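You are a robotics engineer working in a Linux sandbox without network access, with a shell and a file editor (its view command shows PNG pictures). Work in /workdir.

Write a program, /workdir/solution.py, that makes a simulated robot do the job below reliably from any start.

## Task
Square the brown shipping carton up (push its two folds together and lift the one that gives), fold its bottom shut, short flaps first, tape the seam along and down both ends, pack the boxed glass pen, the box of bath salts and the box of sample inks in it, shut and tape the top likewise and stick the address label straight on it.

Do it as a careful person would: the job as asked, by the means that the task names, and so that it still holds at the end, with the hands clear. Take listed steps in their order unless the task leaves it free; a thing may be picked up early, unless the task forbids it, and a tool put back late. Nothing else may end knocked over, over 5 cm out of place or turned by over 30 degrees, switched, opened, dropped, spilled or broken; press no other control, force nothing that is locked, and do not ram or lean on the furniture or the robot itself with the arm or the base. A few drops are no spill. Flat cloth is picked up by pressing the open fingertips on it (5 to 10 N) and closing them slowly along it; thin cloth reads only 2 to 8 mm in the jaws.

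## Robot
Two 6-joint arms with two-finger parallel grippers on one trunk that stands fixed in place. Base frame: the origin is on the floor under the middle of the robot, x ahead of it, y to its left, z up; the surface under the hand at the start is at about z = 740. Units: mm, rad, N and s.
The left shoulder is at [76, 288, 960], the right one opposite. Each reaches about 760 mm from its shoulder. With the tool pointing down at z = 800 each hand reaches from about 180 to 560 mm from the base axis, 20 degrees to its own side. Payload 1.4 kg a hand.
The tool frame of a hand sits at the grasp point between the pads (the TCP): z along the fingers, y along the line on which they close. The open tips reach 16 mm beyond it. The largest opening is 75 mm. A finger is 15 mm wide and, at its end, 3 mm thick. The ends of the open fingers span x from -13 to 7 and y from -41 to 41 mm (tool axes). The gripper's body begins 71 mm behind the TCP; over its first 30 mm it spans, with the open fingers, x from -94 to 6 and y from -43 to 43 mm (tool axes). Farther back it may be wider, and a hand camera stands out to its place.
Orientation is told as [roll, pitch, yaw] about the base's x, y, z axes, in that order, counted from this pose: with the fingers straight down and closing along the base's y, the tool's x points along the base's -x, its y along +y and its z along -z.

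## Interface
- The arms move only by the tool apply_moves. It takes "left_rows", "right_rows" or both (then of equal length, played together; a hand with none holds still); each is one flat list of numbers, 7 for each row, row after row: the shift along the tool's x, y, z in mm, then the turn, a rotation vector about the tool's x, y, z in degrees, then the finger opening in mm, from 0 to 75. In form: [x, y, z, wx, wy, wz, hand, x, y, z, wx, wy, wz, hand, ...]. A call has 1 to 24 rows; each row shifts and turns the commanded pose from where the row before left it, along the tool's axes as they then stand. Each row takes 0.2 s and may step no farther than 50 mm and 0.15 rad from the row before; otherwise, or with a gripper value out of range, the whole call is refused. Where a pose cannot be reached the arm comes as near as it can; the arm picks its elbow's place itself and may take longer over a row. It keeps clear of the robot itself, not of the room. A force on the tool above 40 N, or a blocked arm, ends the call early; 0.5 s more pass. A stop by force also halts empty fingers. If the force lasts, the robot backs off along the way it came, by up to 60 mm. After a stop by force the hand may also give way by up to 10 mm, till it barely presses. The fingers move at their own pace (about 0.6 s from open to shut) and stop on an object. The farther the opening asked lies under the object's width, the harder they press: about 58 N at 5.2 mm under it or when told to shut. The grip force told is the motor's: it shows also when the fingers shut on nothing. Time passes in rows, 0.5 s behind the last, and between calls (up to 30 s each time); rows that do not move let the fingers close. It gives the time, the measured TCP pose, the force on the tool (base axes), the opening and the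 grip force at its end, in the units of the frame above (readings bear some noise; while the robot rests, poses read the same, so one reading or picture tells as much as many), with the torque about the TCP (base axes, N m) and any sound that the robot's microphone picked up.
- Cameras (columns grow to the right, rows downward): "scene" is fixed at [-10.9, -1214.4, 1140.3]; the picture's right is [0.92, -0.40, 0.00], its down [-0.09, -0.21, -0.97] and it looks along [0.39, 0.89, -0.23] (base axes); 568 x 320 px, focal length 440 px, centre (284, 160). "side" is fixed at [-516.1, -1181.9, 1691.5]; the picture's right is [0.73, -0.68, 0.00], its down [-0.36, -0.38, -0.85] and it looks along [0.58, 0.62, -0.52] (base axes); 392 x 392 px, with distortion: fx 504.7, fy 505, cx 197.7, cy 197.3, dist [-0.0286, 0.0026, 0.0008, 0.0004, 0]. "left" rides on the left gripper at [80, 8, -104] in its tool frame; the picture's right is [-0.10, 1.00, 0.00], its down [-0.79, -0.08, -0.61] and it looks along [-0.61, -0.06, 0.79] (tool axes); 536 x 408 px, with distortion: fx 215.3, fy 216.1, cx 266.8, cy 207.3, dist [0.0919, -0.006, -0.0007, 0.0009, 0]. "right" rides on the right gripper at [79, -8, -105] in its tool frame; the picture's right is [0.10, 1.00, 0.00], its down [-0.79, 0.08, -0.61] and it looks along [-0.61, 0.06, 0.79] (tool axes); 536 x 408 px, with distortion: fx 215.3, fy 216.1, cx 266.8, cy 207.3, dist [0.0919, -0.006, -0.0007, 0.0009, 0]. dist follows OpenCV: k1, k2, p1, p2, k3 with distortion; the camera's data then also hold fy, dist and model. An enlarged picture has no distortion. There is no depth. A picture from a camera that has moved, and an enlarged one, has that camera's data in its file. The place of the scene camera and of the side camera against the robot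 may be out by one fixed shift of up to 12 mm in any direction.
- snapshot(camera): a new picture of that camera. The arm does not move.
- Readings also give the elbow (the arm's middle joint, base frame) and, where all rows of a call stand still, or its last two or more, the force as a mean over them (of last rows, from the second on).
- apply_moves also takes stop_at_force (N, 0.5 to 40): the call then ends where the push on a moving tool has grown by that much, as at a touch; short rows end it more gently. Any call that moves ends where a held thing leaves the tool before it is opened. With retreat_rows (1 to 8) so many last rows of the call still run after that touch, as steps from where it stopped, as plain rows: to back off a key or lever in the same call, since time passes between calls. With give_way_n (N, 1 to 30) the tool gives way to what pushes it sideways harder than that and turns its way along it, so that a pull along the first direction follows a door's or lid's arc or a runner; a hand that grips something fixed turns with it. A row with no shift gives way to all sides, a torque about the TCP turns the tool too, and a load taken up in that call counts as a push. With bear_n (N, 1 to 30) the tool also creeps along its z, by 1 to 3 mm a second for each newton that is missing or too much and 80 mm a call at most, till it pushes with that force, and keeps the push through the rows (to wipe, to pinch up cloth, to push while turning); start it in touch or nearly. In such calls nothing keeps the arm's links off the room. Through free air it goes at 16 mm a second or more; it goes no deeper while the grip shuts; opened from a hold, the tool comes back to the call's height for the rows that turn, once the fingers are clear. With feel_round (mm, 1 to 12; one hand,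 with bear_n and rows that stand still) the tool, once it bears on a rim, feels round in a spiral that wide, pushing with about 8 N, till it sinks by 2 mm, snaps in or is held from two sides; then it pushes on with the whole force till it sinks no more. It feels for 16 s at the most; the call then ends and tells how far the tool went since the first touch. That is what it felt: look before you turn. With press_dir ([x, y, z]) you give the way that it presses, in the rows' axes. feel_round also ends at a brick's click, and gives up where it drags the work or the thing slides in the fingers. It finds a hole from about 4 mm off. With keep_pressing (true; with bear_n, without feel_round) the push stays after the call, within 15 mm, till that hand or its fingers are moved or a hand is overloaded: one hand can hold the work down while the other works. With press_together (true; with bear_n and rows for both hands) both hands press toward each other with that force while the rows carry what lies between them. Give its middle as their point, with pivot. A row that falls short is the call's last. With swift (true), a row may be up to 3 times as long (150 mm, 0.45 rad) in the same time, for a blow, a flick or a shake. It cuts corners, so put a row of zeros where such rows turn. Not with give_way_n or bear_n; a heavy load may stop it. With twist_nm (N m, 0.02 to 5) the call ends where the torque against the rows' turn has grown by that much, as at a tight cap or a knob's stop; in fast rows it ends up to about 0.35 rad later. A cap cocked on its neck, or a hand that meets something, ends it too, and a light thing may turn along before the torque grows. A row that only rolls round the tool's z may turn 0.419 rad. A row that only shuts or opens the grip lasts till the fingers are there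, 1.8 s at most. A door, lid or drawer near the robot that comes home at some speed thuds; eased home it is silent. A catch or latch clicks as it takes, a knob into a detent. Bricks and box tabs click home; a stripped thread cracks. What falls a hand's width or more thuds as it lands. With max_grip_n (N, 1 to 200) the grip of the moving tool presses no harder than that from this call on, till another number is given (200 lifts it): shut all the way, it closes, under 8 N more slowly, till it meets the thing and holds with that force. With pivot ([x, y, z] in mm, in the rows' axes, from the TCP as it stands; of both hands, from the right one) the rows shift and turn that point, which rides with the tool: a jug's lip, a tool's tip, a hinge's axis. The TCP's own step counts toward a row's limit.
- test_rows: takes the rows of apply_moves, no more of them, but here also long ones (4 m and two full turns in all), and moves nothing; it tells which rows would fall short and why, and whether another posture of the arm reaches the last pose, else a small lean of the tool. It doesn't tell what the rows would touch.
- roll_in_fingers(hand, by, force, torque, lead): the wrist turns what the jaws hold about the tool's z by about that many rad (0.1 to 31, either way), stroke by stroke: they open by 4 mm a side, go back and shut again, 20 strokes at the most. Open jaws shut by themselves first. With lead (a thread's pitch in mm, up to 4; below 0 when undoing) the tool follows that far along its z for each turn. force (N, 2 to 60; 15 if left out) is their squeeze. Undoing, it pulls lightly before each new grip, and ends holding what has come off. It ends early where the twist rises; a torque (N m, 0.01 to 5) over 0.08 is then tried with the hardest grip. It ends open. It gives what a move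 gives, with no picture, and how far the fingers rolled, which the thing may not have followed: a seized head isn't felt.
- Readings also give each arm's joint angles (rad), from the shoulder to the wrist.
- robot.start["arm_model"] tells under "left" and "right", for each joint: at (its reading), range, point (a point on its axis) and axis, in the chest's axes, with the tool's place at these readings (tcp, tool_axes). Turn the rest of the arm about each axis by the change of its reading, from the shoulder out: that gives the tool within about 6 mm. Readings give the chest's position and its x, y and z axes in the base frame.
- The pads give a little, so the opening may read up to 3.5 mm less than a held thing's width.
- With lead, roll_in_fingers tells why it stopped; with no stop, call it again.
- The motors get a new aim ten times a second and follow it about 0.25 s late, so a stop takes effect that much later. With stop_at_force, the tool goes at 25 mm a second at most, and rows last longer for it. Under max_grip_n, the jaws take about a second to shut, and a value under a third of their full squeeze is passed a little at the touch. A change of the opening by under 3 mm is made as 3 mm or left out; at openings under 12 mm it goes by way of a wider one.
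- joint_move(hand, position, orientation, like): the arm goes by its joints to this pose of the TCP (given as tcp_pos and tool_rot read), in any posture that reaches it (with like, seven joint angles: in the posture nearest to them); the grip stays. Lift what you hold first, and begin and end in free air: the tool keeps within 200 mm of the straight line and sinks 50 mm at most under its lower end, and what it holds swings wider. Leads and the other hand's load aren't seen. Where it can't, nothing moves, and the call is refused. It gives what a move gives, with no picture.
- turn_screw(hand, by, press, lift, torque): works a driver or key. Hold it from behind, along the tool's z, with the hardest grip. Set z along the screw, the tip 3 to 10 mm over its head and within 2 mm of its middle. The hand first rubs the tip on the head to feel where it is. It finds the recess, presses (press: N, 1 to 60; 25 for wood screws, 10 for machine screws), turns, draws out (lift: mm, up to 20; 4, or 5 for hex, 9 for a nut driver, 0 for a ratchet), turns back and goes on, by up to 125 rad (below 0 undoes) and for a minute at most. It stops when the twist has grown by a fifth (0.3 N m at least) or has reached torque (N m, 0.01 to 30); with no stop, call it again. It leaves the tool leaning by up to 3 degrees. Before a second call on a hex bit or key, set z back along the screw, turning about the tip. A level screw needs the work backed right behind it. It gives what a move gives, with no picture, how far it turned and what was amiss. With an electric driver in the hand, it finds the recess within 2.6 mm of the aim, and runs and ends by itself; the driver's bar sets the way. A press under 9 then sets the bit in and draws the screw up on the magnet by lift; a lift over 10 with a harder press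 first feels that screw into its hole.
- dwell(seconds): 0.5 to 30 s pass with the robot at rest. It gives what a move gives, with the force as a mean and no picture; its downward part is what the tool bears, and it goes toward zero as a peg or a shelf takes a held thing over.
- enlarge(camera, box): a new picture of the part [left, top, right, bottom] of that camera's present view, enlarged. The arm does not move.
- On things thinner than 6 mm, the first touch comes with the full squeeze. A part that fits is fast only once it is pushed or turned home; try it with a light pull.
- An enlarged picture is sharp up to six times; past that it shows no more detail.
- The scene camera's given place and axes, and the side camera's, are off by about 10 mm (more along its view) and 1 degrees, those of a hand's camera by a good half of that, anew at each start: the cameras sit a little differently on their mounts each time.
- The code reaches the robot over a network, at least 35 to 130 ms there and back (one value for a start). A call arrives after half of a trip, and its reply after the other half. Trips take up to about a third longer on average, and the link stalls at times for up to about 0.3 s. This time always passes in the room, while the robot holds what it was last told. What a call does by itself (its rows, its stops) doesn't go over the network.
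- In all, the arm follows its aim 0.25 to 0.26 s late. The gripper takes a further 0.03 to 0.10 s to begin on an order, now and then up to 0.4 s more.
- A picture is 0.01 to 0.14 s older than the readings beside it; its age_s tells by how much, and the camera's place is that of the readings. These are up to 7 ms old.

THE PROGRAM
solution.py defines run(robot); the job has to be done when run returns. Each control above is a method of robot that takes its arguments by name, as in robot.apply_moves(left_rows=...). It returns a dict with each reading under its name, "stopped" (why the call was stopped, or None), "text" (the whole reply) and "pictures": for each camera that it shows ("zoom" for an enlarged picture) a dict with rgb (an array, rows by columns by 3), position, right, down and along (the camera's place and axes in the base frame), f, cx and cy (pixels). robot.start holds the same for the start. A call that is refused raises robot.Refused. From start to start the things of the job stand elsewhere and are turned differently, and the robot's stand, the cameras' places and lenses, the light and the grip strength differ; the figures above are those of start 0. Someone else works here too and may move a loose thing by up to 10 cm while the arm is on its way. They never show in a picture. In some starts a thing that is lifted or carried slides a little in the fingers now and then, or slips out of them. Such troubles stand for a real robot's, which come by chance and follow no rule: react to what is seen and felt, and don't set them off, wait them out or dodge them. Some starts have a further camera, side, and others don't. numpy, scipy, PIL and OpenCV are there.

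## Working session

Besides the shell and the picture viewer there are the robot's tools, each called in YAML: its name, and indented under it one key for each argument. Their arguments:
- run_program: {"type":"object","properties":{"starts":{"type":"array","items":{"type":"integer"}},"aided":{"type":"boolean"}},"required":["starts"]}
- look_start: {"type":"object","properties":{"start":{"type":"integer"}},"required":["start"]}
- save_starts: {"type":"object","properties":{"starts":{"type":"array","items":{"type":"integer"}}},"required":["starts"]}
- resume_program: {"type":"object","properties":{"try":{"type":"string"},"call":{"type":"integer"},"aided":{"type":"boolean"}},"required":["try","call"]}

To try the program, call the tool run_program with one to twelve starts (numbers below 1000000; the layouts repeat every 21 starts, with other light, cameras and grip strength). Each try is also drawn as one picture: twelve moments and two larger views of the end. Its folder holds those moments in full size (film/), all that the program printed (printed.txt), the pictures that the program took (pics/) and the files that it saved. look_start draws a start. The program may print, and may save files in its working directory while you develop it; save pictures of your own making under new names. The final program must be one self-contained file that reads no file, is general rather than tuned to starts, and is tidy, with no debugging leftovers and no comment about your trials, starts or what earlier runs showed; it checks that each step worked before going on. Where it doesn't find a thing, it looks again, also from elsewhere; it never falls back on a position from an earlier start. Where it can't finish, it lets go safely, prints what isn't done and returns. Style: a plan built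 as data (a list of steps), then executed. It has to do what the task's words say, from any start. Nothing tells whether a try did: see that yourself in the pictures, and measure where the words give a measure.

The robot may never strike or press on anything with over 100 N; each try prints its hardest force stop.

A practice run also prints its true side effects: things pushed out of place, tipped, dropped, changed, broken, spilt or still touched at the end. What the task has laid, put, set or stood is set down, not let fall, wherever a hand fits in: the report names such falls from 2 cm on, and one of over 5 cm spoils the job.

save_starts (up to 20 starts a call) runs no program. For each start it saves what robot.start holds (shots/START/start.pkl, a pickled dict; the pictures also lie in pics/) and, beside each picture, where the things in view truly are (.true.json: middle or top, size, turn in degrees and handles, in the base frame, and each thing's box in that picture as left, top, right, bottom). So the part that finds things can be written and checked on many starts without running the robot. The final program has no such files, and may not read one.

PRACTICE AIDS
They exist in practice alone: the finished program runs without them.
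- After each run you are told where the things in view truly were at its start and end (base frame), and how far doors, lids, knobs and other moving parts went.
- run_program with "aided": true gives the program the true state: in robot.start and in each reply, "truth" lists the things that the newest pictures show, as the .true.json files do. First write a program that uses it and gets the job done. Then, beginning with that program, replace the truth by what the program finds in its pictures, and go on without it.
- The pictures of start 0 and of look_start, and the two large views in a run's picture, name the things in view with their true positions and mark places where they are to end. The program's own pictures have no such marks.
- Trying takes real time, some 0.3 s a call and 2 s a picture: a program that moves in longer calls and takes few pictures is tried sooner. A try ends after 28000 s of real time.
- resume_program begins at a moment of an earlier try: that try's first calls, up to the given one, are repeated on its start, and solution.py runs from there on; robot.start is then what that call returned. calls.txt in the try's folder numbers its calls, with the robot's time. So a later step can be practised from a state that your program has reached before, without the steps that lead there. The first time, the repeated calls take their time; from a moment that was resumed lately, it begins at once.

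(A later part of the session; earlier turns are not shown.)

```bash
cd /workdir && ls && wc -l src/*.py dev/*.py exp/*.py tools/*
```

```text
build.sh
dev
exp
pics
runs
shots
solution.py
src
start0
tools
   184 src/arm.py
   158 src/calib.py
    97 src/cam.py
    59 src/carton.py
    76 src/fit.py
   223 src/handling.py
   212 src/kin.py
   292 src/rig.py
    97 src/things.py
   114 dev/harness.py
    34 exp/base0.py
    86 exp/base1.py
    26 exp/common.py
    24 exp/e1.py
    20 exp/e10.py
    18 exp/e11.py
    11 exp/e12.py
     5 exp/e13.py
    19 exp/e14.py
    13 exp/e15.py
    19 exp/e16.py
    15 exp/e17.py
    23 exp/e18.py
    16 exp/e19.py
    22 exp/e2.py
    13 exp/e20.py
    30 exp/e21.py
    12 exp/e22.py
    12 exp/e23.py
    21 exp/e24.py
    19 exp/e25.py
    41 exp/e26.py
    36 exp/e27.py
     8 exp/e3.py
     8 exp/e4.py
    15 exp/e5.py
     7 exp/e6.py
    25 exp/e7.py
     9 exp/e8.py
    12 exp/e9.py
    45 exp/h.py
    34 exp/man.py
    32 exp/sq.py
    21 exp/tape.py
    60 tools/calib1.py
    32 tools/calib2.py
    22 tools/dry.py
     2 tools/finger.npy
    47 tools/finger.py
    13 tools/lib.py
     2 tools/log.sh
    25 tools/maps.py
    12 tools/mont.py
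    15 tools/stiff.py
     9 tools/truths.py
  2502 total
```

```bash
cd /workdir && cat src/kin.py src/arm.py
```

```text
import re
from collections import namedtuple
from functools import cached_property

import cv2
import numpy as np
from scipy.ndimage import gaussian_filter1d, map_coordinates
from scipy.spatial.transform import Rotation

# ----------------------------------------------------------------------------------------------------------------------
# Geometry
# ----------------------------------------------------------------------------------------------------------------------

TABLE = 740.0
DOWN = np.diag([-1.0, 1.0, -1.0])
X, Y, Z = np.eye(3)


class Trouble(Exception):
    """A step cannot be done, or did not work."""


def unit(v):
    v = np.asarray(v, float)
    return v / np.linalg.norm(v)


def skew(w):
    return np.array([[0, -w[2], w[1]], [w[2], 0, -w[0]], [-w[1], w[0], 0]])


def expm(w):
    angle = np.sqrt(w @ w)
    if angle < 1e-12:
        return np.eye(3)
    k = skew(w / angle)
    return np.eye(3) + np.sin(angle) * k + (1 - np.cos(angle)) * (k @ k)


def logm(r):
    w = np.array([r[2, 1] - r[1, 2], r[0, 2] - r[2, 0], r[1, 0] - r[0, 1]]) / 2
    sine, cosine = np.sqrt(w @ w), (r[0, 0] + r[1, 1] + r[2, 2] - 1) / 2
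    if cosine < -0.99:
        return Rotation.from_matrix(r).as_rotvec()
    return w * (np.arctan2(sine, cosine) / sine if sine > 1e-9 else 1.0)


def rot(axis, degrees):
    return expm(unit(axis) * np.radians(degrees))


def spun(axis, angles):
    """Rotations about one axis by many angles in rad."""
    k, angles = skew(axis), np.asarray(angles)[..., None, None]
    return np.eye(3) + np.sin(angles) * k + (1 - np.cos(angles)) * (k @ k)


def angle_about(axis, a, b):
    """The angle in rad that turns a toward b about an axis."""
    return np.arctan2(np.cross(a, b) @ axis, (a * b).sum(axis=-1) - (a @ axis) * (b @ axis))


def pose(p=(0, 0, 0), r=np.eye(3)):
    t = np.eye(4)
    t[:3, :3], t[:3, 3] = r, p
    return t


def poses_of(places, turns):
    """Many poses at once."""
    t = np.zeros(np.broadcast_shapes(np.shape(places)[:-1], np.shape(turns)[:-2]) + (4, 4))
    t[..., :3, :3], t[..., :3, 3], t[..., 3, 3] = turns, places, 1
    return t


def inv(t):
    return pose(-t[:3, :3].T @ t[:3, 3], t[:3, :3].T)


def apply(t, points):
    return np.asarray(points, float) @ t[:3, :3].T + t[:3, 3]


def axes(z, x):
    """The rotation whose z axis is z and whose x axis is as near to x as it can be."""
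    z = unit(z)
    x = unit(np.asarray(x, float) - z * np.dot(x, z))
    return np.column_stack([x, np.cross(z, x), z])


def twist(v):
    """The pose for three shifts in mm and a rotation vector in degrees."""
    return pose(v[:3], expm(np.radians(v[3:6])))


def turn(point, axis, degrees):
    """The motion about an axis through a point."""
    r = rot(axis, degrees)
    return pose(np.asarray(point, float) - r @ point, r)


def shifted(t, by):
    return pose(t[:3, 3] + by, t[:3, :3])


def flat(x, y, yaw, z=TABLE):
    return pose([x, y, z], rot(Z, yaw))


def heading(v):
    return np.degrees(np.arctan2(v[1], v[0]))


def wrap(degrees, period=360):
    return (degrees + period / 2) % period - period / 2


def blend(a, b, s):
    return pose(a[:3, 3] + s * (b[:3, 3] - a[:3, 3]), a[:3, :3] @ expm(s * logm(a[:3, :3].T @ b[:3, :3])))


def gap(a, b):
    """Distance in mm and angle in degrees between two poses."""
    return np.linalg.norm(a[:3, 3] - b[:3, 3]), np.degrees(np.linalg.norm(logm(a[:3, :3].T @ b[:3, :3])))


def line(poses, step=25.0, degrees=6.0):
    """Poses in small steps along the straight lines through the given ones, without the first."""
    result = []
    for a, b in zip(poses, poses[1:]):
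        distance, angle = gap(a, b)
        n = int(max(1, np.ceil(distance / step), np.ceil(angle / degrees)))
        result += [blend(a, b, (k + 1) / n) for k in range(n)]
    return result


class Box:
    """A box about the origin of a frame."""

    def __init__(self, frame, low, high):
        low, high = np.array(low, float), np.array(high, float)
        self.frame, self.half = frame @ pose((low + high) / 2), (high - low) / 2

    def distance(self, points):
        d = np.abs((points - self.frame[:3, 3]) @ self.frame[:3, :3]) - self.half
        return np.sqrt((np.maximum(d, 0) ** 2).sum(axis=-1)) + np.minimum(d.max(axis=-1), 0)

    def balls(self, radius):
        """Balls that fill the box, as rows of x, y, z and radius."""
        radius = min(radius, max(self.half.min(), 8.0))
        spans = [np.linspace(-1, 1, int(np.ceil(h / radius))) * (h - radius) if h > radius else [0.0] for h in self.half]
        centres = np.stack(np.meshgrid(*spans), axis=-1).reshape(-1, 3)
        return np.column_stack([apply(self.frame, centres), np.full(len(centres), radius * 1.15)])


def moved(t, balls):
    return np.column_stack([apply(t, balls[:, :3]), balls[:, 3]])


class Chain:
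    """The kinematics of a six-joint arm, in the base frame."""

    def __init__(self, q0, points, spins, tool, low, high):
        self.q0, self.points, self.spins, self.tool, self.low, self.high = q0, points, spins, tool, low, high
        self.k1 = np.array([skew(a) for a in spins])
        self.k2 = self.k1 @ self.k1

    def motions(self, qs):
        """For rows of joint angles, how each link has moved from the model's posture."""
        d = (np.atleast_2d(qs) - self.q0)[..., None, None]
        r = np.eye(3) + np.sin(d) * self.k1 + (1 - np.cos(d)) * self.k2
        t = np.zeros(r.shape[:2] + (4, 4))
        t[..., :3, :3], t[..., 3, 3] = r, 1
        t[..., :3, 3] = self.points - (r @ self.points[..., None])[..., 0]
        for j in range(1, 6):
            t[:, j] = t[:, j - 1] @ t[:, j]
        return t

    def forward(self, q):
        return self.motions(q)[0, 5] @ self.tool

    def jacobians(self, qs):
        links = self.motions(qs)
        tools = links[:, 5] @ self.tool
        x, y, z = np.moveaxis((links[..., :3, :3] @ self.spins[..., None])[..., 0], -1, 0)
        reach = tools[:, None, :3, 3] - (links[..., :3, :3] @ self.points[..., None])[..., 0] - links[..., :3, 3]
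        u, v, w = np.moveaxis(reach, -1, 0)
        return tools, np.stack([y * w - z * v, z * u - x * w, x * v - y * u, x, y, z], axis=1)

    def inverse(self, goals):
        """The joint angles for many poses, and how far they keep from their limits (below 0: out of reach)."""
        p, s = self.points, self.spins
        motion = np.reshape(goals, (-1, 4, 4)) @ inv(self.tool)
        wrist = p[5] + s[5] * np.dot(p[4] - p[5], s[5])
        place = motion[:, :3, :3] @ wrist + motion[:, :3, 3] - p[0]
        swing = angle_about(s[0], wrist - p[0], place)
        back = spun(s[0], -swing)
        place, spin = (back @ place[..., None])[..., 0] + p[0], back @ motion[:, :3, :3]
        way, hand = spin @ s[5], np.sign(np.cross(s[4], s[5]) @ s[1])
        bend = np.arcsin(np.clip(hand * way @ s[1], -1, 1)) - np.arcsin(hand * s[5] @ s[1])
        pitch = angle_about(s[1], s[5], way)
        roll = angle_about(s[5], s[4], spun(s[4], -bend) @ spun(s[1], -pitch) @ spin @ s[4])
        span = place - spun(s[1], pitch) @ (wrist - p[3]) - p[1]
        upper, lower = p[2] - p[1], p[3] - p[2]
        cosine = ((span ** 2).sum(axis=1) - upper @ upper - lower @ lower) / 2 / np.sqrt((upper @ upper) * (lower @ lower))
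        crook = angle_about(s[1], upper, lower)
        elbow = np.sign(crook) * np.arccos(np.clip(cosine, -1, 1)) - crook
        lift = angle_about(s[1], upper + spun(s[1], elbow) @ lower, span)
        qs = self.q0 + np.column_stack([swing, lift, elbow * np.sign(s[2] @ s[1]),
                                        (pitch - lift - elbow) * np.sign(s[3] @ s[1]), bend, roll])
        qs = wrap(qs, 2 * np.pi)
        return qs, np.minimum(qs - self.low, self.high - qs).min(axis=1)
# ----------------------------------------------------------------------------------------------------------------------
# The arms
# ----------------------------------------------------------------------------------------------------------------------

HANDS = ("left", "right")
JOINTS = [0, 1, 3, 4, 5, 6]
STIFFNESS = np.array([80.0, 80, 80, 10, 10, 10])                  # N m per rad
FRICTION = np.radians([0.18, 0.65, 0.4, 0.25, 0.45, 0.35])        # how far a moving joint trails its aim
PLAY = np.radians([0.11, 0.045, 0.05, 0.04, 0.03, 0.07])          # how far a link trails its motor
SAG = np.radians([0, 0.045, 0, 0.3, 0.3, 0.3])                    # rad per N m
LINK_MASSES = np.array([1.4, 1.0, 0.45, 0.4, 0.9])
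ERROR_SPREAD = np.r_[[2.0] * 6, 5, 5, 4, 0.4, 0.4, 0.7, 0.7, 0.7, 0.3, 0.3, 0.3]   # joints, base, camera mount
FINGER = np.array([[-37.7, 0, -30], [-25.4, 0, -10], [-12.3, 0, 8], [-4, 0, 16], [6.2, 0.9, 16], [6.6, 2.7, 8],
                   [6, 6.7, -12], [6.6, 11, -24], [6.6, 16.1, -36], [5.9, 22, -48]])
FINGER_BASES = (np.array([[6.1, 22.6, -56], [6, 24.2, -70], [-25, 24.4, -70]]),
                np.array([[7.9, 22.8, -56], [6.4, 24, -62], [-25, 24, -62]]))
FINGER_BALLS = np.array([[3, 1.5, 12, 4], [-3, 1.5, 12, 4], [1, 2.5, 3, 5], [-10, 2.5, 3, 5], [0, 4, -10, 6],
                         [-18, 4, -10, 6], [-2, 7, -26, 8], [-26, 6, -26, 8], [-6, 11, -42, 12], [-36, 10, -44, 12],
                         [-6, 12, -60, 12], [-32, 12, -60, 12], [-58, 12, -60, 12], [-82, 12, -62, 12]])
PALM_BALLS = np.array([[x, y, -86, 18] for x in (-78, -44, -10) for y in (-27, 0, 27)]
                      + [[-44, 0, -120, 36], [5, 0, -123, 9], [28, 0, -119, 9], [52, 0, -115, 9], [84, 0, -110, 22]])
TIP = np.array([1.0, 0, 16])
TIP_CORNERS = np.vstack([FINGER[2:6], FINGER[4:6] * [1, -1, 1]]) - TIP


def read_pose(reply, name):
    return pose(reply[name + "_tcp_pos"], Rotation.from_euler("xyz", reply[name + "_tool_rot"]).as_matrix() @ DOWN)


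class Arm:
    """One arm. Its angles are those of its links; the motors read them with the errors found by calibration."""

    def __init__(self, name, start):
        self.name, self.side = name, 1 if name == "left" else -1
        model, chest = start["arm_model"][name], pose(start["chest position"], np.array(start["chest axes"]).T)
        tool = np.array(model["tool_axes"])
        low, high = np.array(model["range"])[JOINTS].T
        self.motors = Chain(np.array(model["at"])[JOINTS], apply(chest, np.array(model["point"])[JOINTS]),
                            np.array([chest[:3, :3] @ unit(model["axis"][j]) for j in JOINTS]),
                            chest @ pose(model["tcp"], axes(tool[2], tool[0])), low, high)
        self.mount = pose([79.2, 7.7 * self.side, -104.5], axes([-0.61, -0.06 * self.side, 0.79], [-0.1 * self.side, 1, 0]))
        self.lens, self.grey = Picture(start["pictures"][name]), np.array([128.0, 126, 116])
        self.grip = 75.0
        self.carry()
        self.way, self.lead, self.push = np.zeros(6), np.zeros(6), np.zeros(6)
        self.errors = np.zeros(len(ERROR_SPREAD))
        self.read(start)
        self.calibrate(self.errors)
        self.resume()

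    def read(self, reply):
        self.reading = read_pose(reply, self.name)
        self.angles = np.array(reply[self.name + "_joint angles"])[JOINTS]
        self.force = np.array(reply[self.name + "_contact_force"])
        self.width = reply[self.name + "_grip_width"]

    def carry(self, balls=(), weight=0.0, middle=(0, 0, 0)):
        """Tells what the hand holds: the balls that fill it, its weight and the middle of its mass, in the tool's frame."""
        self.held, self.weight, self.middle = np.reshape(balls, (-1, 4)), weight, np.array(middle, float)

    def resume(self):
        """Takes the place where the arm stands as its aim."""
        self.sent, self.goal = self.reading, self.q
        self.way, self.lead, self.push, self.thrust = np.zeros(6), np.zeros(6), np.zeros(6), np.zeros(3)

    def base(self, errors):
        foot = pose(self.motors.points[0])
        return foot @ twist(np.r_[errors[6:11], 0]) @ inv(foot)

    def calibrate(self, errors):
        if hasattr(self, "goal"):
            self.goal = self.goal + np.radians(errors[:6] - self.errors[:6])
        self.errors, m, base = errors, self.motors, self.base(errors)
        offset, margin = np.radians(errors[:6]), np.array([0.1, 0.1, 0.08, 0.05, 0.05, 0.06])
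        self.chain = Chain(m.q0, apply(base, m.points), m.spins @ base[:3, :3].T, base @ m.tool,
                           np.maximum(m.low + offset + margin, [-9, -9, 0.5, -9, -9, -9]), m.high + offset - margin)
        self.camera = self.mount @ twist(errors[11:])
        p = self.chain.points
        crook = p[2] + 60 * unit(unit(p[2] - p[1]) + np.cross(unit(p[3] - p[2]), self.chain.spins[2]))
        links = [(1, p[1] + s * (p[2] - p[1]), 42) for s in (0, 0.25, 0.5, 0.75, 1)]
        links += [(2, crook + s * (p[3] - crook), 38) for s in np.linspace(0, 1, 6)]
        wrist = p[5] + self.chain.spins[5] * np.dot(p[4] - p[5], self.chain.spins[5])
        links += [(3, p[3], 42), (3, (p[3] + p[4]) / 2, 38), (3, wrist + 58 * unit(p[4] - wrist), 40), (4, wrist, 42)]
        self.link_of = np.array([j for j, _, _ in links])
        self.link_balls = np.array([[*centre, radius] for _, centre, radius in links])

    def sag(self, q):
        """How far gravity bends each joint beyond its motor."""
        m = self.motors
        links = m.motions(q)[0]
        p = (links[:, :3, :3] @ m.points[..., None])[..., 0] + links[:, :3, 3]
        spins = (links[:, :3, :3] @ m.spins[..., None])[..., 0]
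        middles = np.vstack([(p[1:4] + p[2:5]) / 2, p[5], apply(links[5] @ m.tool, [[-30, 0, -90], self.middle])])
        masses = np.triu(np.ones((6, 6)), -1) * np.r_[LINK_MASSES, self.weight / 9.81]
        moment = masses @ middles - masses.sum(axis=1, keepdims=True) * p
        return SAG * 9.81e-3 * (moment[:, 0] * spins[:, 1] - moment[:, 1] * spins[:, 0])

    @property
    def bent(self):
        """The links' angles, but for the calibrated offsets."""
        return self.angles + self.sag(self.angles) - PLAY * self.way

    @property
    def q(self):
        return self.bent + np.radians(self.errors[:6])

    @property
    def tool(self):
        return self.chain.forward(self.q)

    @property
    def target(self):
        return self.chain.forward(self.goal)

    def aim(self, q):
        """The pose to command so that the links come to these angles."""
        motor = q - np.radians(self.errors[:6])
        motor = motor - self.sag(motor) + (FRICTION + PLAY) * self.way + self.lead + self.push
        motor = motor + self.bend_for(q, self.weight * Z, self.middle)
        return self.motors.forward(np.clip(motor, self.motors.low + 0.01, self.motors.high - 0.01))

    def bend_for(self, q, force, at=TIP):
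        """How far the joints' aims must lie ahead for a point of the tool to push with this force."""
        tool, jac = (a[0] for a in self.chain.jacobians(q))
        return jac.T @ np.r_[force, np.cross(tool[:3, :3] @ at, force)] * 1e-3 / STIFFNESS

    def hand_balls(self, grip=None):
        """The balls that fill the hand, those of the fingertips last."""
        finger = FINGER_BALLS[::-1] + [0, (self.grip if grip is None else grip) / 2, 0, 0]
        return np.vstack([PALM_BALLS, np.stack([finger, finger * [1, -1, 1, 1]], axis=1).reshape(-1, 4)])

    def balls(self, qs, grip=None):
        """Centres and radii of the balls that fill the arm, the hand and what it holds, for rows of angles."""
        links = self.chain.motions(qs)
        hand = moved(self.chain.tool, np.vstack([self.held, self.hand_balls(grip)]))
        frames = links[:, self.link_of]
        arm = (frames[..., :3, :3] @ self.link_balls[:, :3, None])[..., 0] + frames[..., :3, 3]
        tool = hand[:, :3] @ links[:, 5, :3, :3].transpose(0, 2, 1) + links[:, 5, None, :3, 3]
        return np.concatenate([arm, tool], axis=1), np.r_[self.link_balls[:, 3], hand[:, 3]]

    def finger_outline(self, opening):
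        """The outline of both fingers as the hand's camera sees it, in the tool's frame, dark on its right."""
        outlines = []
        for base, side in zip(FINGER_BASES, (self.side, -self.side)):
            points = (np.vstack([FINGER, base]) + [0, opening / 2, 0]) * [1, side, 1]
            outlines.append(points if side > 0 else points[::-1])
        return outlines

    def find_mount(self, picture):
        """Finds where the camera sits on the hand from the outline of the open fingers."""
        outline = apply(inv(self.mount), np.vstack([chain_of(o) for o in self.finger_outline(self.width)]))
        darkness = -np.log(picture.rgb.mean(axis=2) + 15)
        index, part = along(outline, 6)
        way = outline[index, 1] - outline[index, 0]
        points = outline[index, 0] + part[:, None] * way
        normal = (picture.project(points + 0.01 * way) - picture.project(points))[:, ::-1] * [-1, 1]
        normal *= 3 / np.linalg.norm(normal, axis=1, keepdims=True)
        shifts = np.mgrid[-14:14.1:1, -14:14.1:1, -21:21.1:1.5].reshape(3, -1).T
        pixels = picture.project((points - shifts[:, None]).reshape(-1, 3)).reshape(len(shifts), -1, 2)
        soft = cv2.GaussianBlur(darkness, (0, 0), 1)
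        contrast = np.clip(sample(soft, pixels + normal) - sample(soft, pixels - normal), -0.5, 0.5).mean(axis=1)
        x = np.r_[shifts[contrast.argmax()], 0, 0, 0]
        for search, scale in ((4, 0.8), (3, 0.5), (2, 0.3)):
            edges = Edges(picture, darkness, apply(inv(twist(x)), outline), search, 0.05, spacing=3)
            x, _ = solve(lambda x: edges.residuals(apply(inv(twist(x)), outline)), x, [6, 6, 8, 0.35, 0.35, 0.35], scale=scale)
        share = edges.support(apply(inv(twist(x)), outline)).sum() / edges.expected.sum()
        if share > 0.7:
            self.mount = self.mount @ twist(x)
            self.calibrate(self.errors)
        return share > 0.7

    def own_mask(self, picture):
        """The pixels of the hand's camera that show the hand itself."""
        mask = np.zeros((picture.height, picture.width), np.uint8)
        corners = np.array([[x, y, z] for x in (8, -94) for y in (-46, 46) for z in (-60, -104)])
        for points in self.finger_outline(self.width) + [corners]:
            pixels = picture.project(apply(inv(self.camera), points))
            cv2.fillConvexPoly(mask, cv2.convexHull(pixels.round().astype(np.int32)), 1)
        return cv2.dilate(mask, np.ones((9, 9), np.uint8)) > 0

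    def follow(self, poses):
        """Joint angles along a row of poses, or None where the arm cannot follow it."""
        qs, slack = self.chain.inverse(poses)
        return qs if slack.min() > -0.03 and np.abs(np.diff(np.vstack([self.goal, qs]), axis=0)).max() < 0.7 else None
```

```bash
cd /workdir && cat src/rig.py
```

```text
# ----------------------------------------------------------------------------------------------------------------------
# Moving and looking
# ----------------------------------------------------------------------------------------------------------------------

TRUNK = [Box(pose(), [-200, -400, 800], [118, 400, 896]), Box(pose(), [-110, -45, 800], [-10, 45, 1800])]
Way = namedtuple("Way", "poses qs picks cost")


def joint_line(a, b, step=0.04):
    return np.linspace(a, b, 2 + int(np.abs(b - a).max() / step))[1:]


class Rig:
    """Both arms, their cameras and the things that they must keep clear of."""

    def __init__(self, robot):
        self.robot = robot
        self.left, self.right = self.arms = [Arm(name, robot.start) for name in HANDS]
        self.obstacles = {}
        self.random = np.random.default_rng(0)

    def other(self, arm):
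        return self.right if arm is self.left else self.left

    def call(self, name, **arguments):
        reply = getattr(self.robot, name)(**arguments)
        if "left_tcp_pos" in reply:
            for arm in self.arms:
                arm.read(reply)
        return reply

    def look(self, arm, at=None, span=None):
        """A picture of the hand's camera, or one enlarged to so many mm around a point."""
        if at is None:
            picture = Picture(self.call("snapshot", camera=arm.name)["pictures"][arm.name])
        else:
            seen = apply(inv(arm.tool @ arm.camera), at)
            (u, v), half = arm.lens.project(seen)[0], np.clip(arm.lens.focal[0] * span / 2 / seen[2], 34, 200)
            u, v = np.clip(u, 1.3 * half, arm.lens.width - 1.3 * half), np.clip(v, half, arm.lens.height - half)
            box = [int(k) for k in (u - 1.3 * half, v - half, u + 1.3 * half, v + half)]
            picture = Picture(self.call("enlarge", camera=arm.name, box=box)["pictures"]["zoom"])
        return self.placed(arm, picture)

    def placed(self, arm, picture):
        picture.arm, picture.bent, picture.tool = arm, arm.bent, arm.tool
        picture.frame, picture.own = picture.tool @ arm.camera, arm.own_mask(picture)
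        other = self.other(arm)
        centres, radii = other.balls(other.q)
        picture.blockers = np.column_stack([centres[0], radii])
        grey = picture.find_grey()
        picture.grey = arm.grey = arm.grey if grey is None else grey
        return picture

    def play(self, paths, pushes=None, **options):
        """Moves arms through rows of joint angles, together. Tells whether they went all the way."""
        count, pushes = max(len(path) for path in paths.values()), pushes or {}
        rows, states = {arm: [] for arm in paths}, {arm: [] for arm in paths}
        for k in range(count):
            aims = {}
            for arm, path in paths.items():
                q = path[min(k, len(path) - 1)]
                arm.way = np.where(np.abs(q - arm.goal) > 1e-3, np.sign(q - arm.goal), arm.way)
                if arm in pushes:
                    arm.push = pushes[arm][min(k, len(pushes[arm]) - 1)]
                arm.goal, aims[arm] = q, arm.aim(q)
            parts = 1 + int(max(max(np.divide(gap(arm.sent, aims[arm]), (49, 8.4))) for arm in paths))
            for arm in paths:
                start = arm.sent
                for part in range(parts):
                    aim = blend(start, aims[arm], (part + 1) / parts)
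                    step, arm.sent = inv(arm.sent) @ aim, aim
                    rows[arm].append([*step[:3, 3], *np.degrees(logm(step[:3, :3])), arm.grip])
                    states[arm].append((arm.sent, arm.goal, arm.push))
        for first in range(0, len(next(iter(rows.values()))), 24):
            batch = {arm.name + "_rows": np.ravel(rows[arm][first:first + 24]).tolist() for arm in paths}
            reply = self.call("apply_moves", **batch, **options)
            short = dict(re.findall(r"(left|right) hand out of reach\D*(\d+)", reply["text"]))
            if reply["stopped"] or short:
                for arm in paths:
                    if reply["stopped"] or arm.name in short:
                        arm.resume()
                    else:
                        arm.sent, arm.goal, arm.push = states[arm][first + min(map(int, short.values())) - 1]
                return False
        return True

    def align(self, arm):
        """In free air, makes sure that the robot's commanded pose is the one that the arm's model holds."""
        arm.lead, arm.push, arm.thrust = np.zeros(6), np.zeros(6), np.zeros(3)
        arm.goal = arm.q
        arm.sent = arm.aim(arm.goal)
        angles = Rotation.from_matrix(arm.sent[:3, :3] @ DOWN.T).as_euler("xyz")
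        self.call("joint_move", hand=arm.name, position=arm.sent[:3, 3].tolist(), orientation=angles.tolist())

    def settle(self, *arms, within=1.2, at=TIP, rounds=4):
        """Corrects the aims until the tools have come to where they are wanted."""
        for _ in range(rounds):
            off = [arm for arm in arms if np.linalg.norm(apply(arm.tool, at) - apply(arm.target, at)) > within
                   or gap(arm.tool, arm.target)[1] > 0.7 * within]
            if not off:
                return
            for arm in off:
                error = arm.goal - arm.q
                error[np.abs(error) < 1e-3] = 0
                arm.lead = np.clip(arm.lead + 0.9 * error, -0.35, 0.35)
                arm.way = np.where(error != 0, np.sign(error), arm.way)
            self.play({arm: [arm.goal] for arm in off})

    def fingers(self, openings, **options):
        for arm, opening in openings.items():
            arm.grip = float(opening)
        return self.play({arm: [arm.goal] * 4 for arm in openings}, **options)

    def straight(self, goals, thrusts=None, step=25.0, degrees=6.0, rows=1, at=TIP, **options):
        """Moves tools together along straight lines, each to a pose or through a list of poses.

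        Thrusts are the forces with which the point "at" of a tool shall push when it gets to these poses."""
        point = {arm: pose(at[arm] if isinstance(at, dict) else at) for arm in goals}
        keys = {arm: np.array([arm.target, *np.reshape(poses, (-1, 4, 4))]) @ point[arm] for arm, poses in goals.items()}
        count = len(next(iter(keys.values()))) - 1
        marks = [k + (part + 1) / parts for k in range(count)
                 for parts in [max(rows, *(len(line(poses[k:k + 2], step, degrees)) for poses in keys.values()))]
                 for part in range(parts)]
        paths, pushes = {}, {}
        for arm, poses in keys.items():
            legs = [int(np.ceil(mark)) - 1 for mark in marks]
            paths[arm] = arm.follow([blend(poses[k], poses[k + 1], mark - k) for k, mark in zip(legs, marks)] @ inv(point[arm]))
            if paths[arm] is None:
                raise Trouble(f"the {arm.name} arm cannot follow its way")
            forces = np.vstack([arm.thrust, np.broadcast_to((thrusts or {}).get(arm, np.zeros(3)), (count, 3))])
            pushes[arm] = [arm.bend_for(q, forces[k] + (mark - k) * (forces[k + 1] - forces[k]), point[arm][:3, 3])
                           for q, k, mark in zip(paths[arm], legs, marks)]
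            arm.thrust = forces[-1]
        return self.play(paths, pushes, **options)

    def clearance(self, arm, qs, ignore=(), grip=None, other=None, touched=()):
        """For rows of joint angles, how near the arm and its load come to anything.

        The other arm counts where it stands, or at the given angles; ignore names obstacles, "table" or "arm".
        The touched boxes count as well, but not for the fingertips."""
        centres, radii = arm.balls(qs, grip)
        room = np.full(len(centres), 200.0)
        if "table" not in ignore:
            room = np.minimum(room, (centres[..., 2] - radii - TABLE).min(axis=1))
        for box in TRUNK:
            room = np.minimum(room, (box.distance(centres[:, 4:]) - radii[4:]).min(axis=1))
        shoulder = np.linalg.norm(centres[:, 15:, None] - centres[:, None, :4], axis=-1) - radii[15:, None] - radii[:4]
        room = np.minimum(room, shoulder.min(axis=(1, 2)))
        for name, boxes in self.obstacles.items():
            if name not in ignore:
                for box in boxes:
                    room = np.minimum(room, (box.distance(centres) - radii).min(axis=1))
        for box in touched:
            apart = box.distance(centres[:, :-8]) - radii[:-8]
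            room = np.minimum(room, (apart + np.where(radii[:-8] < 8.5, 8, 0)).min(axis=1))
        if "arm" not in ignore:
            partner = self.other(arm)
            theirs, their_radii = partner.balls(partner.goal if other is None else other)
            squares = ((centres ** 2).sum(-1)[:, :, None] + (theirs ** 2).sum(-1)[:, None]
                       - 2 * centres @ theirs.transpose(0, 2, 1))
            apart = np.sqrt(np.maximum(squares, 0)) - radii[:, None] - their_radii
            room = np.minimum(room, apart.min(axis=(1, 2)) - 8)
        return room

    def plan(self, arm, layers, costs=0.0, links=None, touched=None, others=None, room=5.0, **scene):
        """Finds the best row of poses, one out of each layer, or None.

        Links tell which choice may follow which; else any that differs little may. For each layer, touched gives
        boxes that only the fingertips may come near, and others the other arm's angles."""
        layers = np.asarray(layers)
        qs, slack = (a.reshape(layers.shape[:2] + a.shape[1:]) for a in arm.chain.inverse(layers))
        price = np.where(slack > 0, costs + 60 * np.maximum(0.3 - slack, 0) ** 2, np.inf)
        alive, totals, parents = [], None, []
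        for k in range(len(layers)):
            here = np.flatnonzero(np.isfinite(price[k]))
            if k and len(here):
                steps = np.abs(qs[k, here, None] - qs[k - 1, alive[-1]])
                allowed = steps.max(axis=2) < 0.9
                if links is not None:
                    allowed &= links[np.ix_(here, alive[-1])]
                ways = np.where(allowed, totals + 6 * (steps ** 2).sum(axis=2), np.inf)
                here, ways = here[allowed.any(axis=1)], ways[allowed.any(axis=1)]
            if not len(here):
                return None
            free = self.clearance(arm, qs[k, here], other=None if others is None else others[k],
                                  touched=touched[k] if touched else (), **scene)
            good = free >= room
            if not good.any():
                return None
            totals = price[k, here[good]] + 0.01 * np.maximum(25 - free[good], 0) ** 2
            if k:
                totals += ways[good].min(axis=1)
                parents.append(ways[good].argmin(axis=1))
            alive.append(here[good])
        picks = [np.argmin(totals)]
        for parent in parents[::-1]:
            picks.insert(0, parent[picks[0]])
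        picks = [options[pick] for options, pick in zip(alive, picks)]
        rows = np.arange(len(layers))
        return Way(layers[rows, picks], qs[rows, picks], picks, totals.min())

    def choose(self, arm, ways, costs=0.0, **options):
        """The best of several rows of poses, or None."""
        return self.plan(arm, np.swapaxes(ways, 0, 1), np.divide(costs, len(ways[0])), np.eye(len(ways), dtype=bool), **options)

    def plan_both(self, wishes):
        """Ways for both arms that keep clear of each other, or None. The wishes are the arguments of plan."""
        best = None
        for first, second in (self.arms, self.arms[::-1]):
            one = self.plan(first, **{**wishes[first], "ignore": (*wishes[first].get("ignore", ()), "arm")})
            if one is None:
                return None
            opening, first.grip = first.grip, wishes[first].get("grip", first.grip)
            two = self.plan(second, **wishes[second], others=one.qs)
            first.grip = opening
            if two is not None and (best is None or one.cost + two.cost < sum(way.cost for way in best.values())):
                best = {first: one, second: two}
        return best

    def route(self, arm, goal, ignore=(), margin=22.0):
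        """A way through free air from where the arm stands to these joint angles, or None."""
        start = arm.goal
        ends = np.array([start, goal])
        near_ends = np.minimum(self.clearance(arm, ends, ignore) - 2, margin)
        weight = np.array([1.0, 1, 0.8, 0.5, 0.4, 0.25])

        def free(a, b):
            qs = joint_line(a, b)
            away = np.abs((qs[:, None] - ends) * weight).sum(axis=2)
            return (self.clearance(arm, qs, ignore) >= np.minimum(margin, (near_ends + 40 * away).min(axis=1))).all()

        def grow(tree, towards, reach):
            nodes, parents = tree
            k = np.argmin((((np.array(nodes) - towards) * weight) ** 2).sum(axis=1))
            distance = np.linalg.norm((towards - nodes[k]) * weight)
            new = nodes[k] + (towards - nodes[k]) * min(1, reach / max(distance, 1e-9))
            if not free(nodes[k], new):
                return None
            nodes.append(new)
            parents.append(k)
            return new

        def branch(tree):
            k, nodes = len(tree[0]) - 1, []
            while k >= 0:
                nodes.append(tree[0][k])
                k = tree[1][k]
            return nodes

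        way = [start, goal] if free(start, goal) else None
        trees = [([start], [-1]), ([goal], [-1])]
        for n in range(1500):
            if way:
                break
            towards = blend_angles(start, goal, self.random.random()) + self.random.normal(0, 0.25 + n / 1200, 6) / np.sqrt(weight)
            new = grow(trees[n % 2], np.clip(towards, arm.chain.low, arm.chain.high), self.random.uniform(0.08, 0.5))
            if new is not None and grow(trees[1 - n % 2], new, 9) is not None:
                way = branch(trees[0])[::-1] + branch(trees[1])[1:]
        if not way:
            return None
        if len(way) > 2:
            way = [start] + [q for a, b in zip(way, way[1:]) for q in joint_line(a, b, 0.2)]
            for _ in range(40):
                i, j = np.sort(self.random.integers(0, len(way), 2))
                if j > i + 1 and free(way[i], way[j]):
                    way = way[:i + 1] + list(joint_line(way[i], way[j], 0.2)) + way[j + 1:]
        return np.array([q for a, b in zip(way, way[1:]) for q in joint_line(a, b, 0.02)])

    def travel(self, arm, goal, ignore=(), pace=1.0):
        """Takes the arm through free air to a pose or to joint angles."""
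        if np.ndim(goal) == 2:
            (goal,), (slack,) = arm.chain.inverse(goal)
            if slack < -0.03:
                raise Trouble(f"a pose is out of the {arm.name} arm's reach")
        for _ in range(3):
            way = self.route(arm, goal, ignore)
            if way is None:
                break
            tools = arm.chain.motions(np.vstack([arm.goal, way]))[:, 5] @ arm.chain.tool
            lengths = [max(np.divide(gap(a, b), (38, 6.8))) for a, b in zip(tools, tools[1:])]
            lengths = np.maximum(lengths, np.abs(np.diff(np.vstack([arm.goal, way]), axis=0)).max(axis=1) / 0.16) / pace
            marks = np.r_[0, np.cumsum(lengths)]
            stops = np.linspace(0, marks[-1], 2 + int(marks[-1]))[1:]
            rows = np.column_stack([np.interp(stops, marks, column) for column in np.vstack([arm.goal, way]).T])
            arm.push, arm.thrust = np.zeros(6), np.zeros(3)
            if self.play({arm: rows}):
                return
        raise Trouble(f"the {arm.name} arm finds no free way")


def blend_angles(a, b, s):
    return a + s * (b - a)
```

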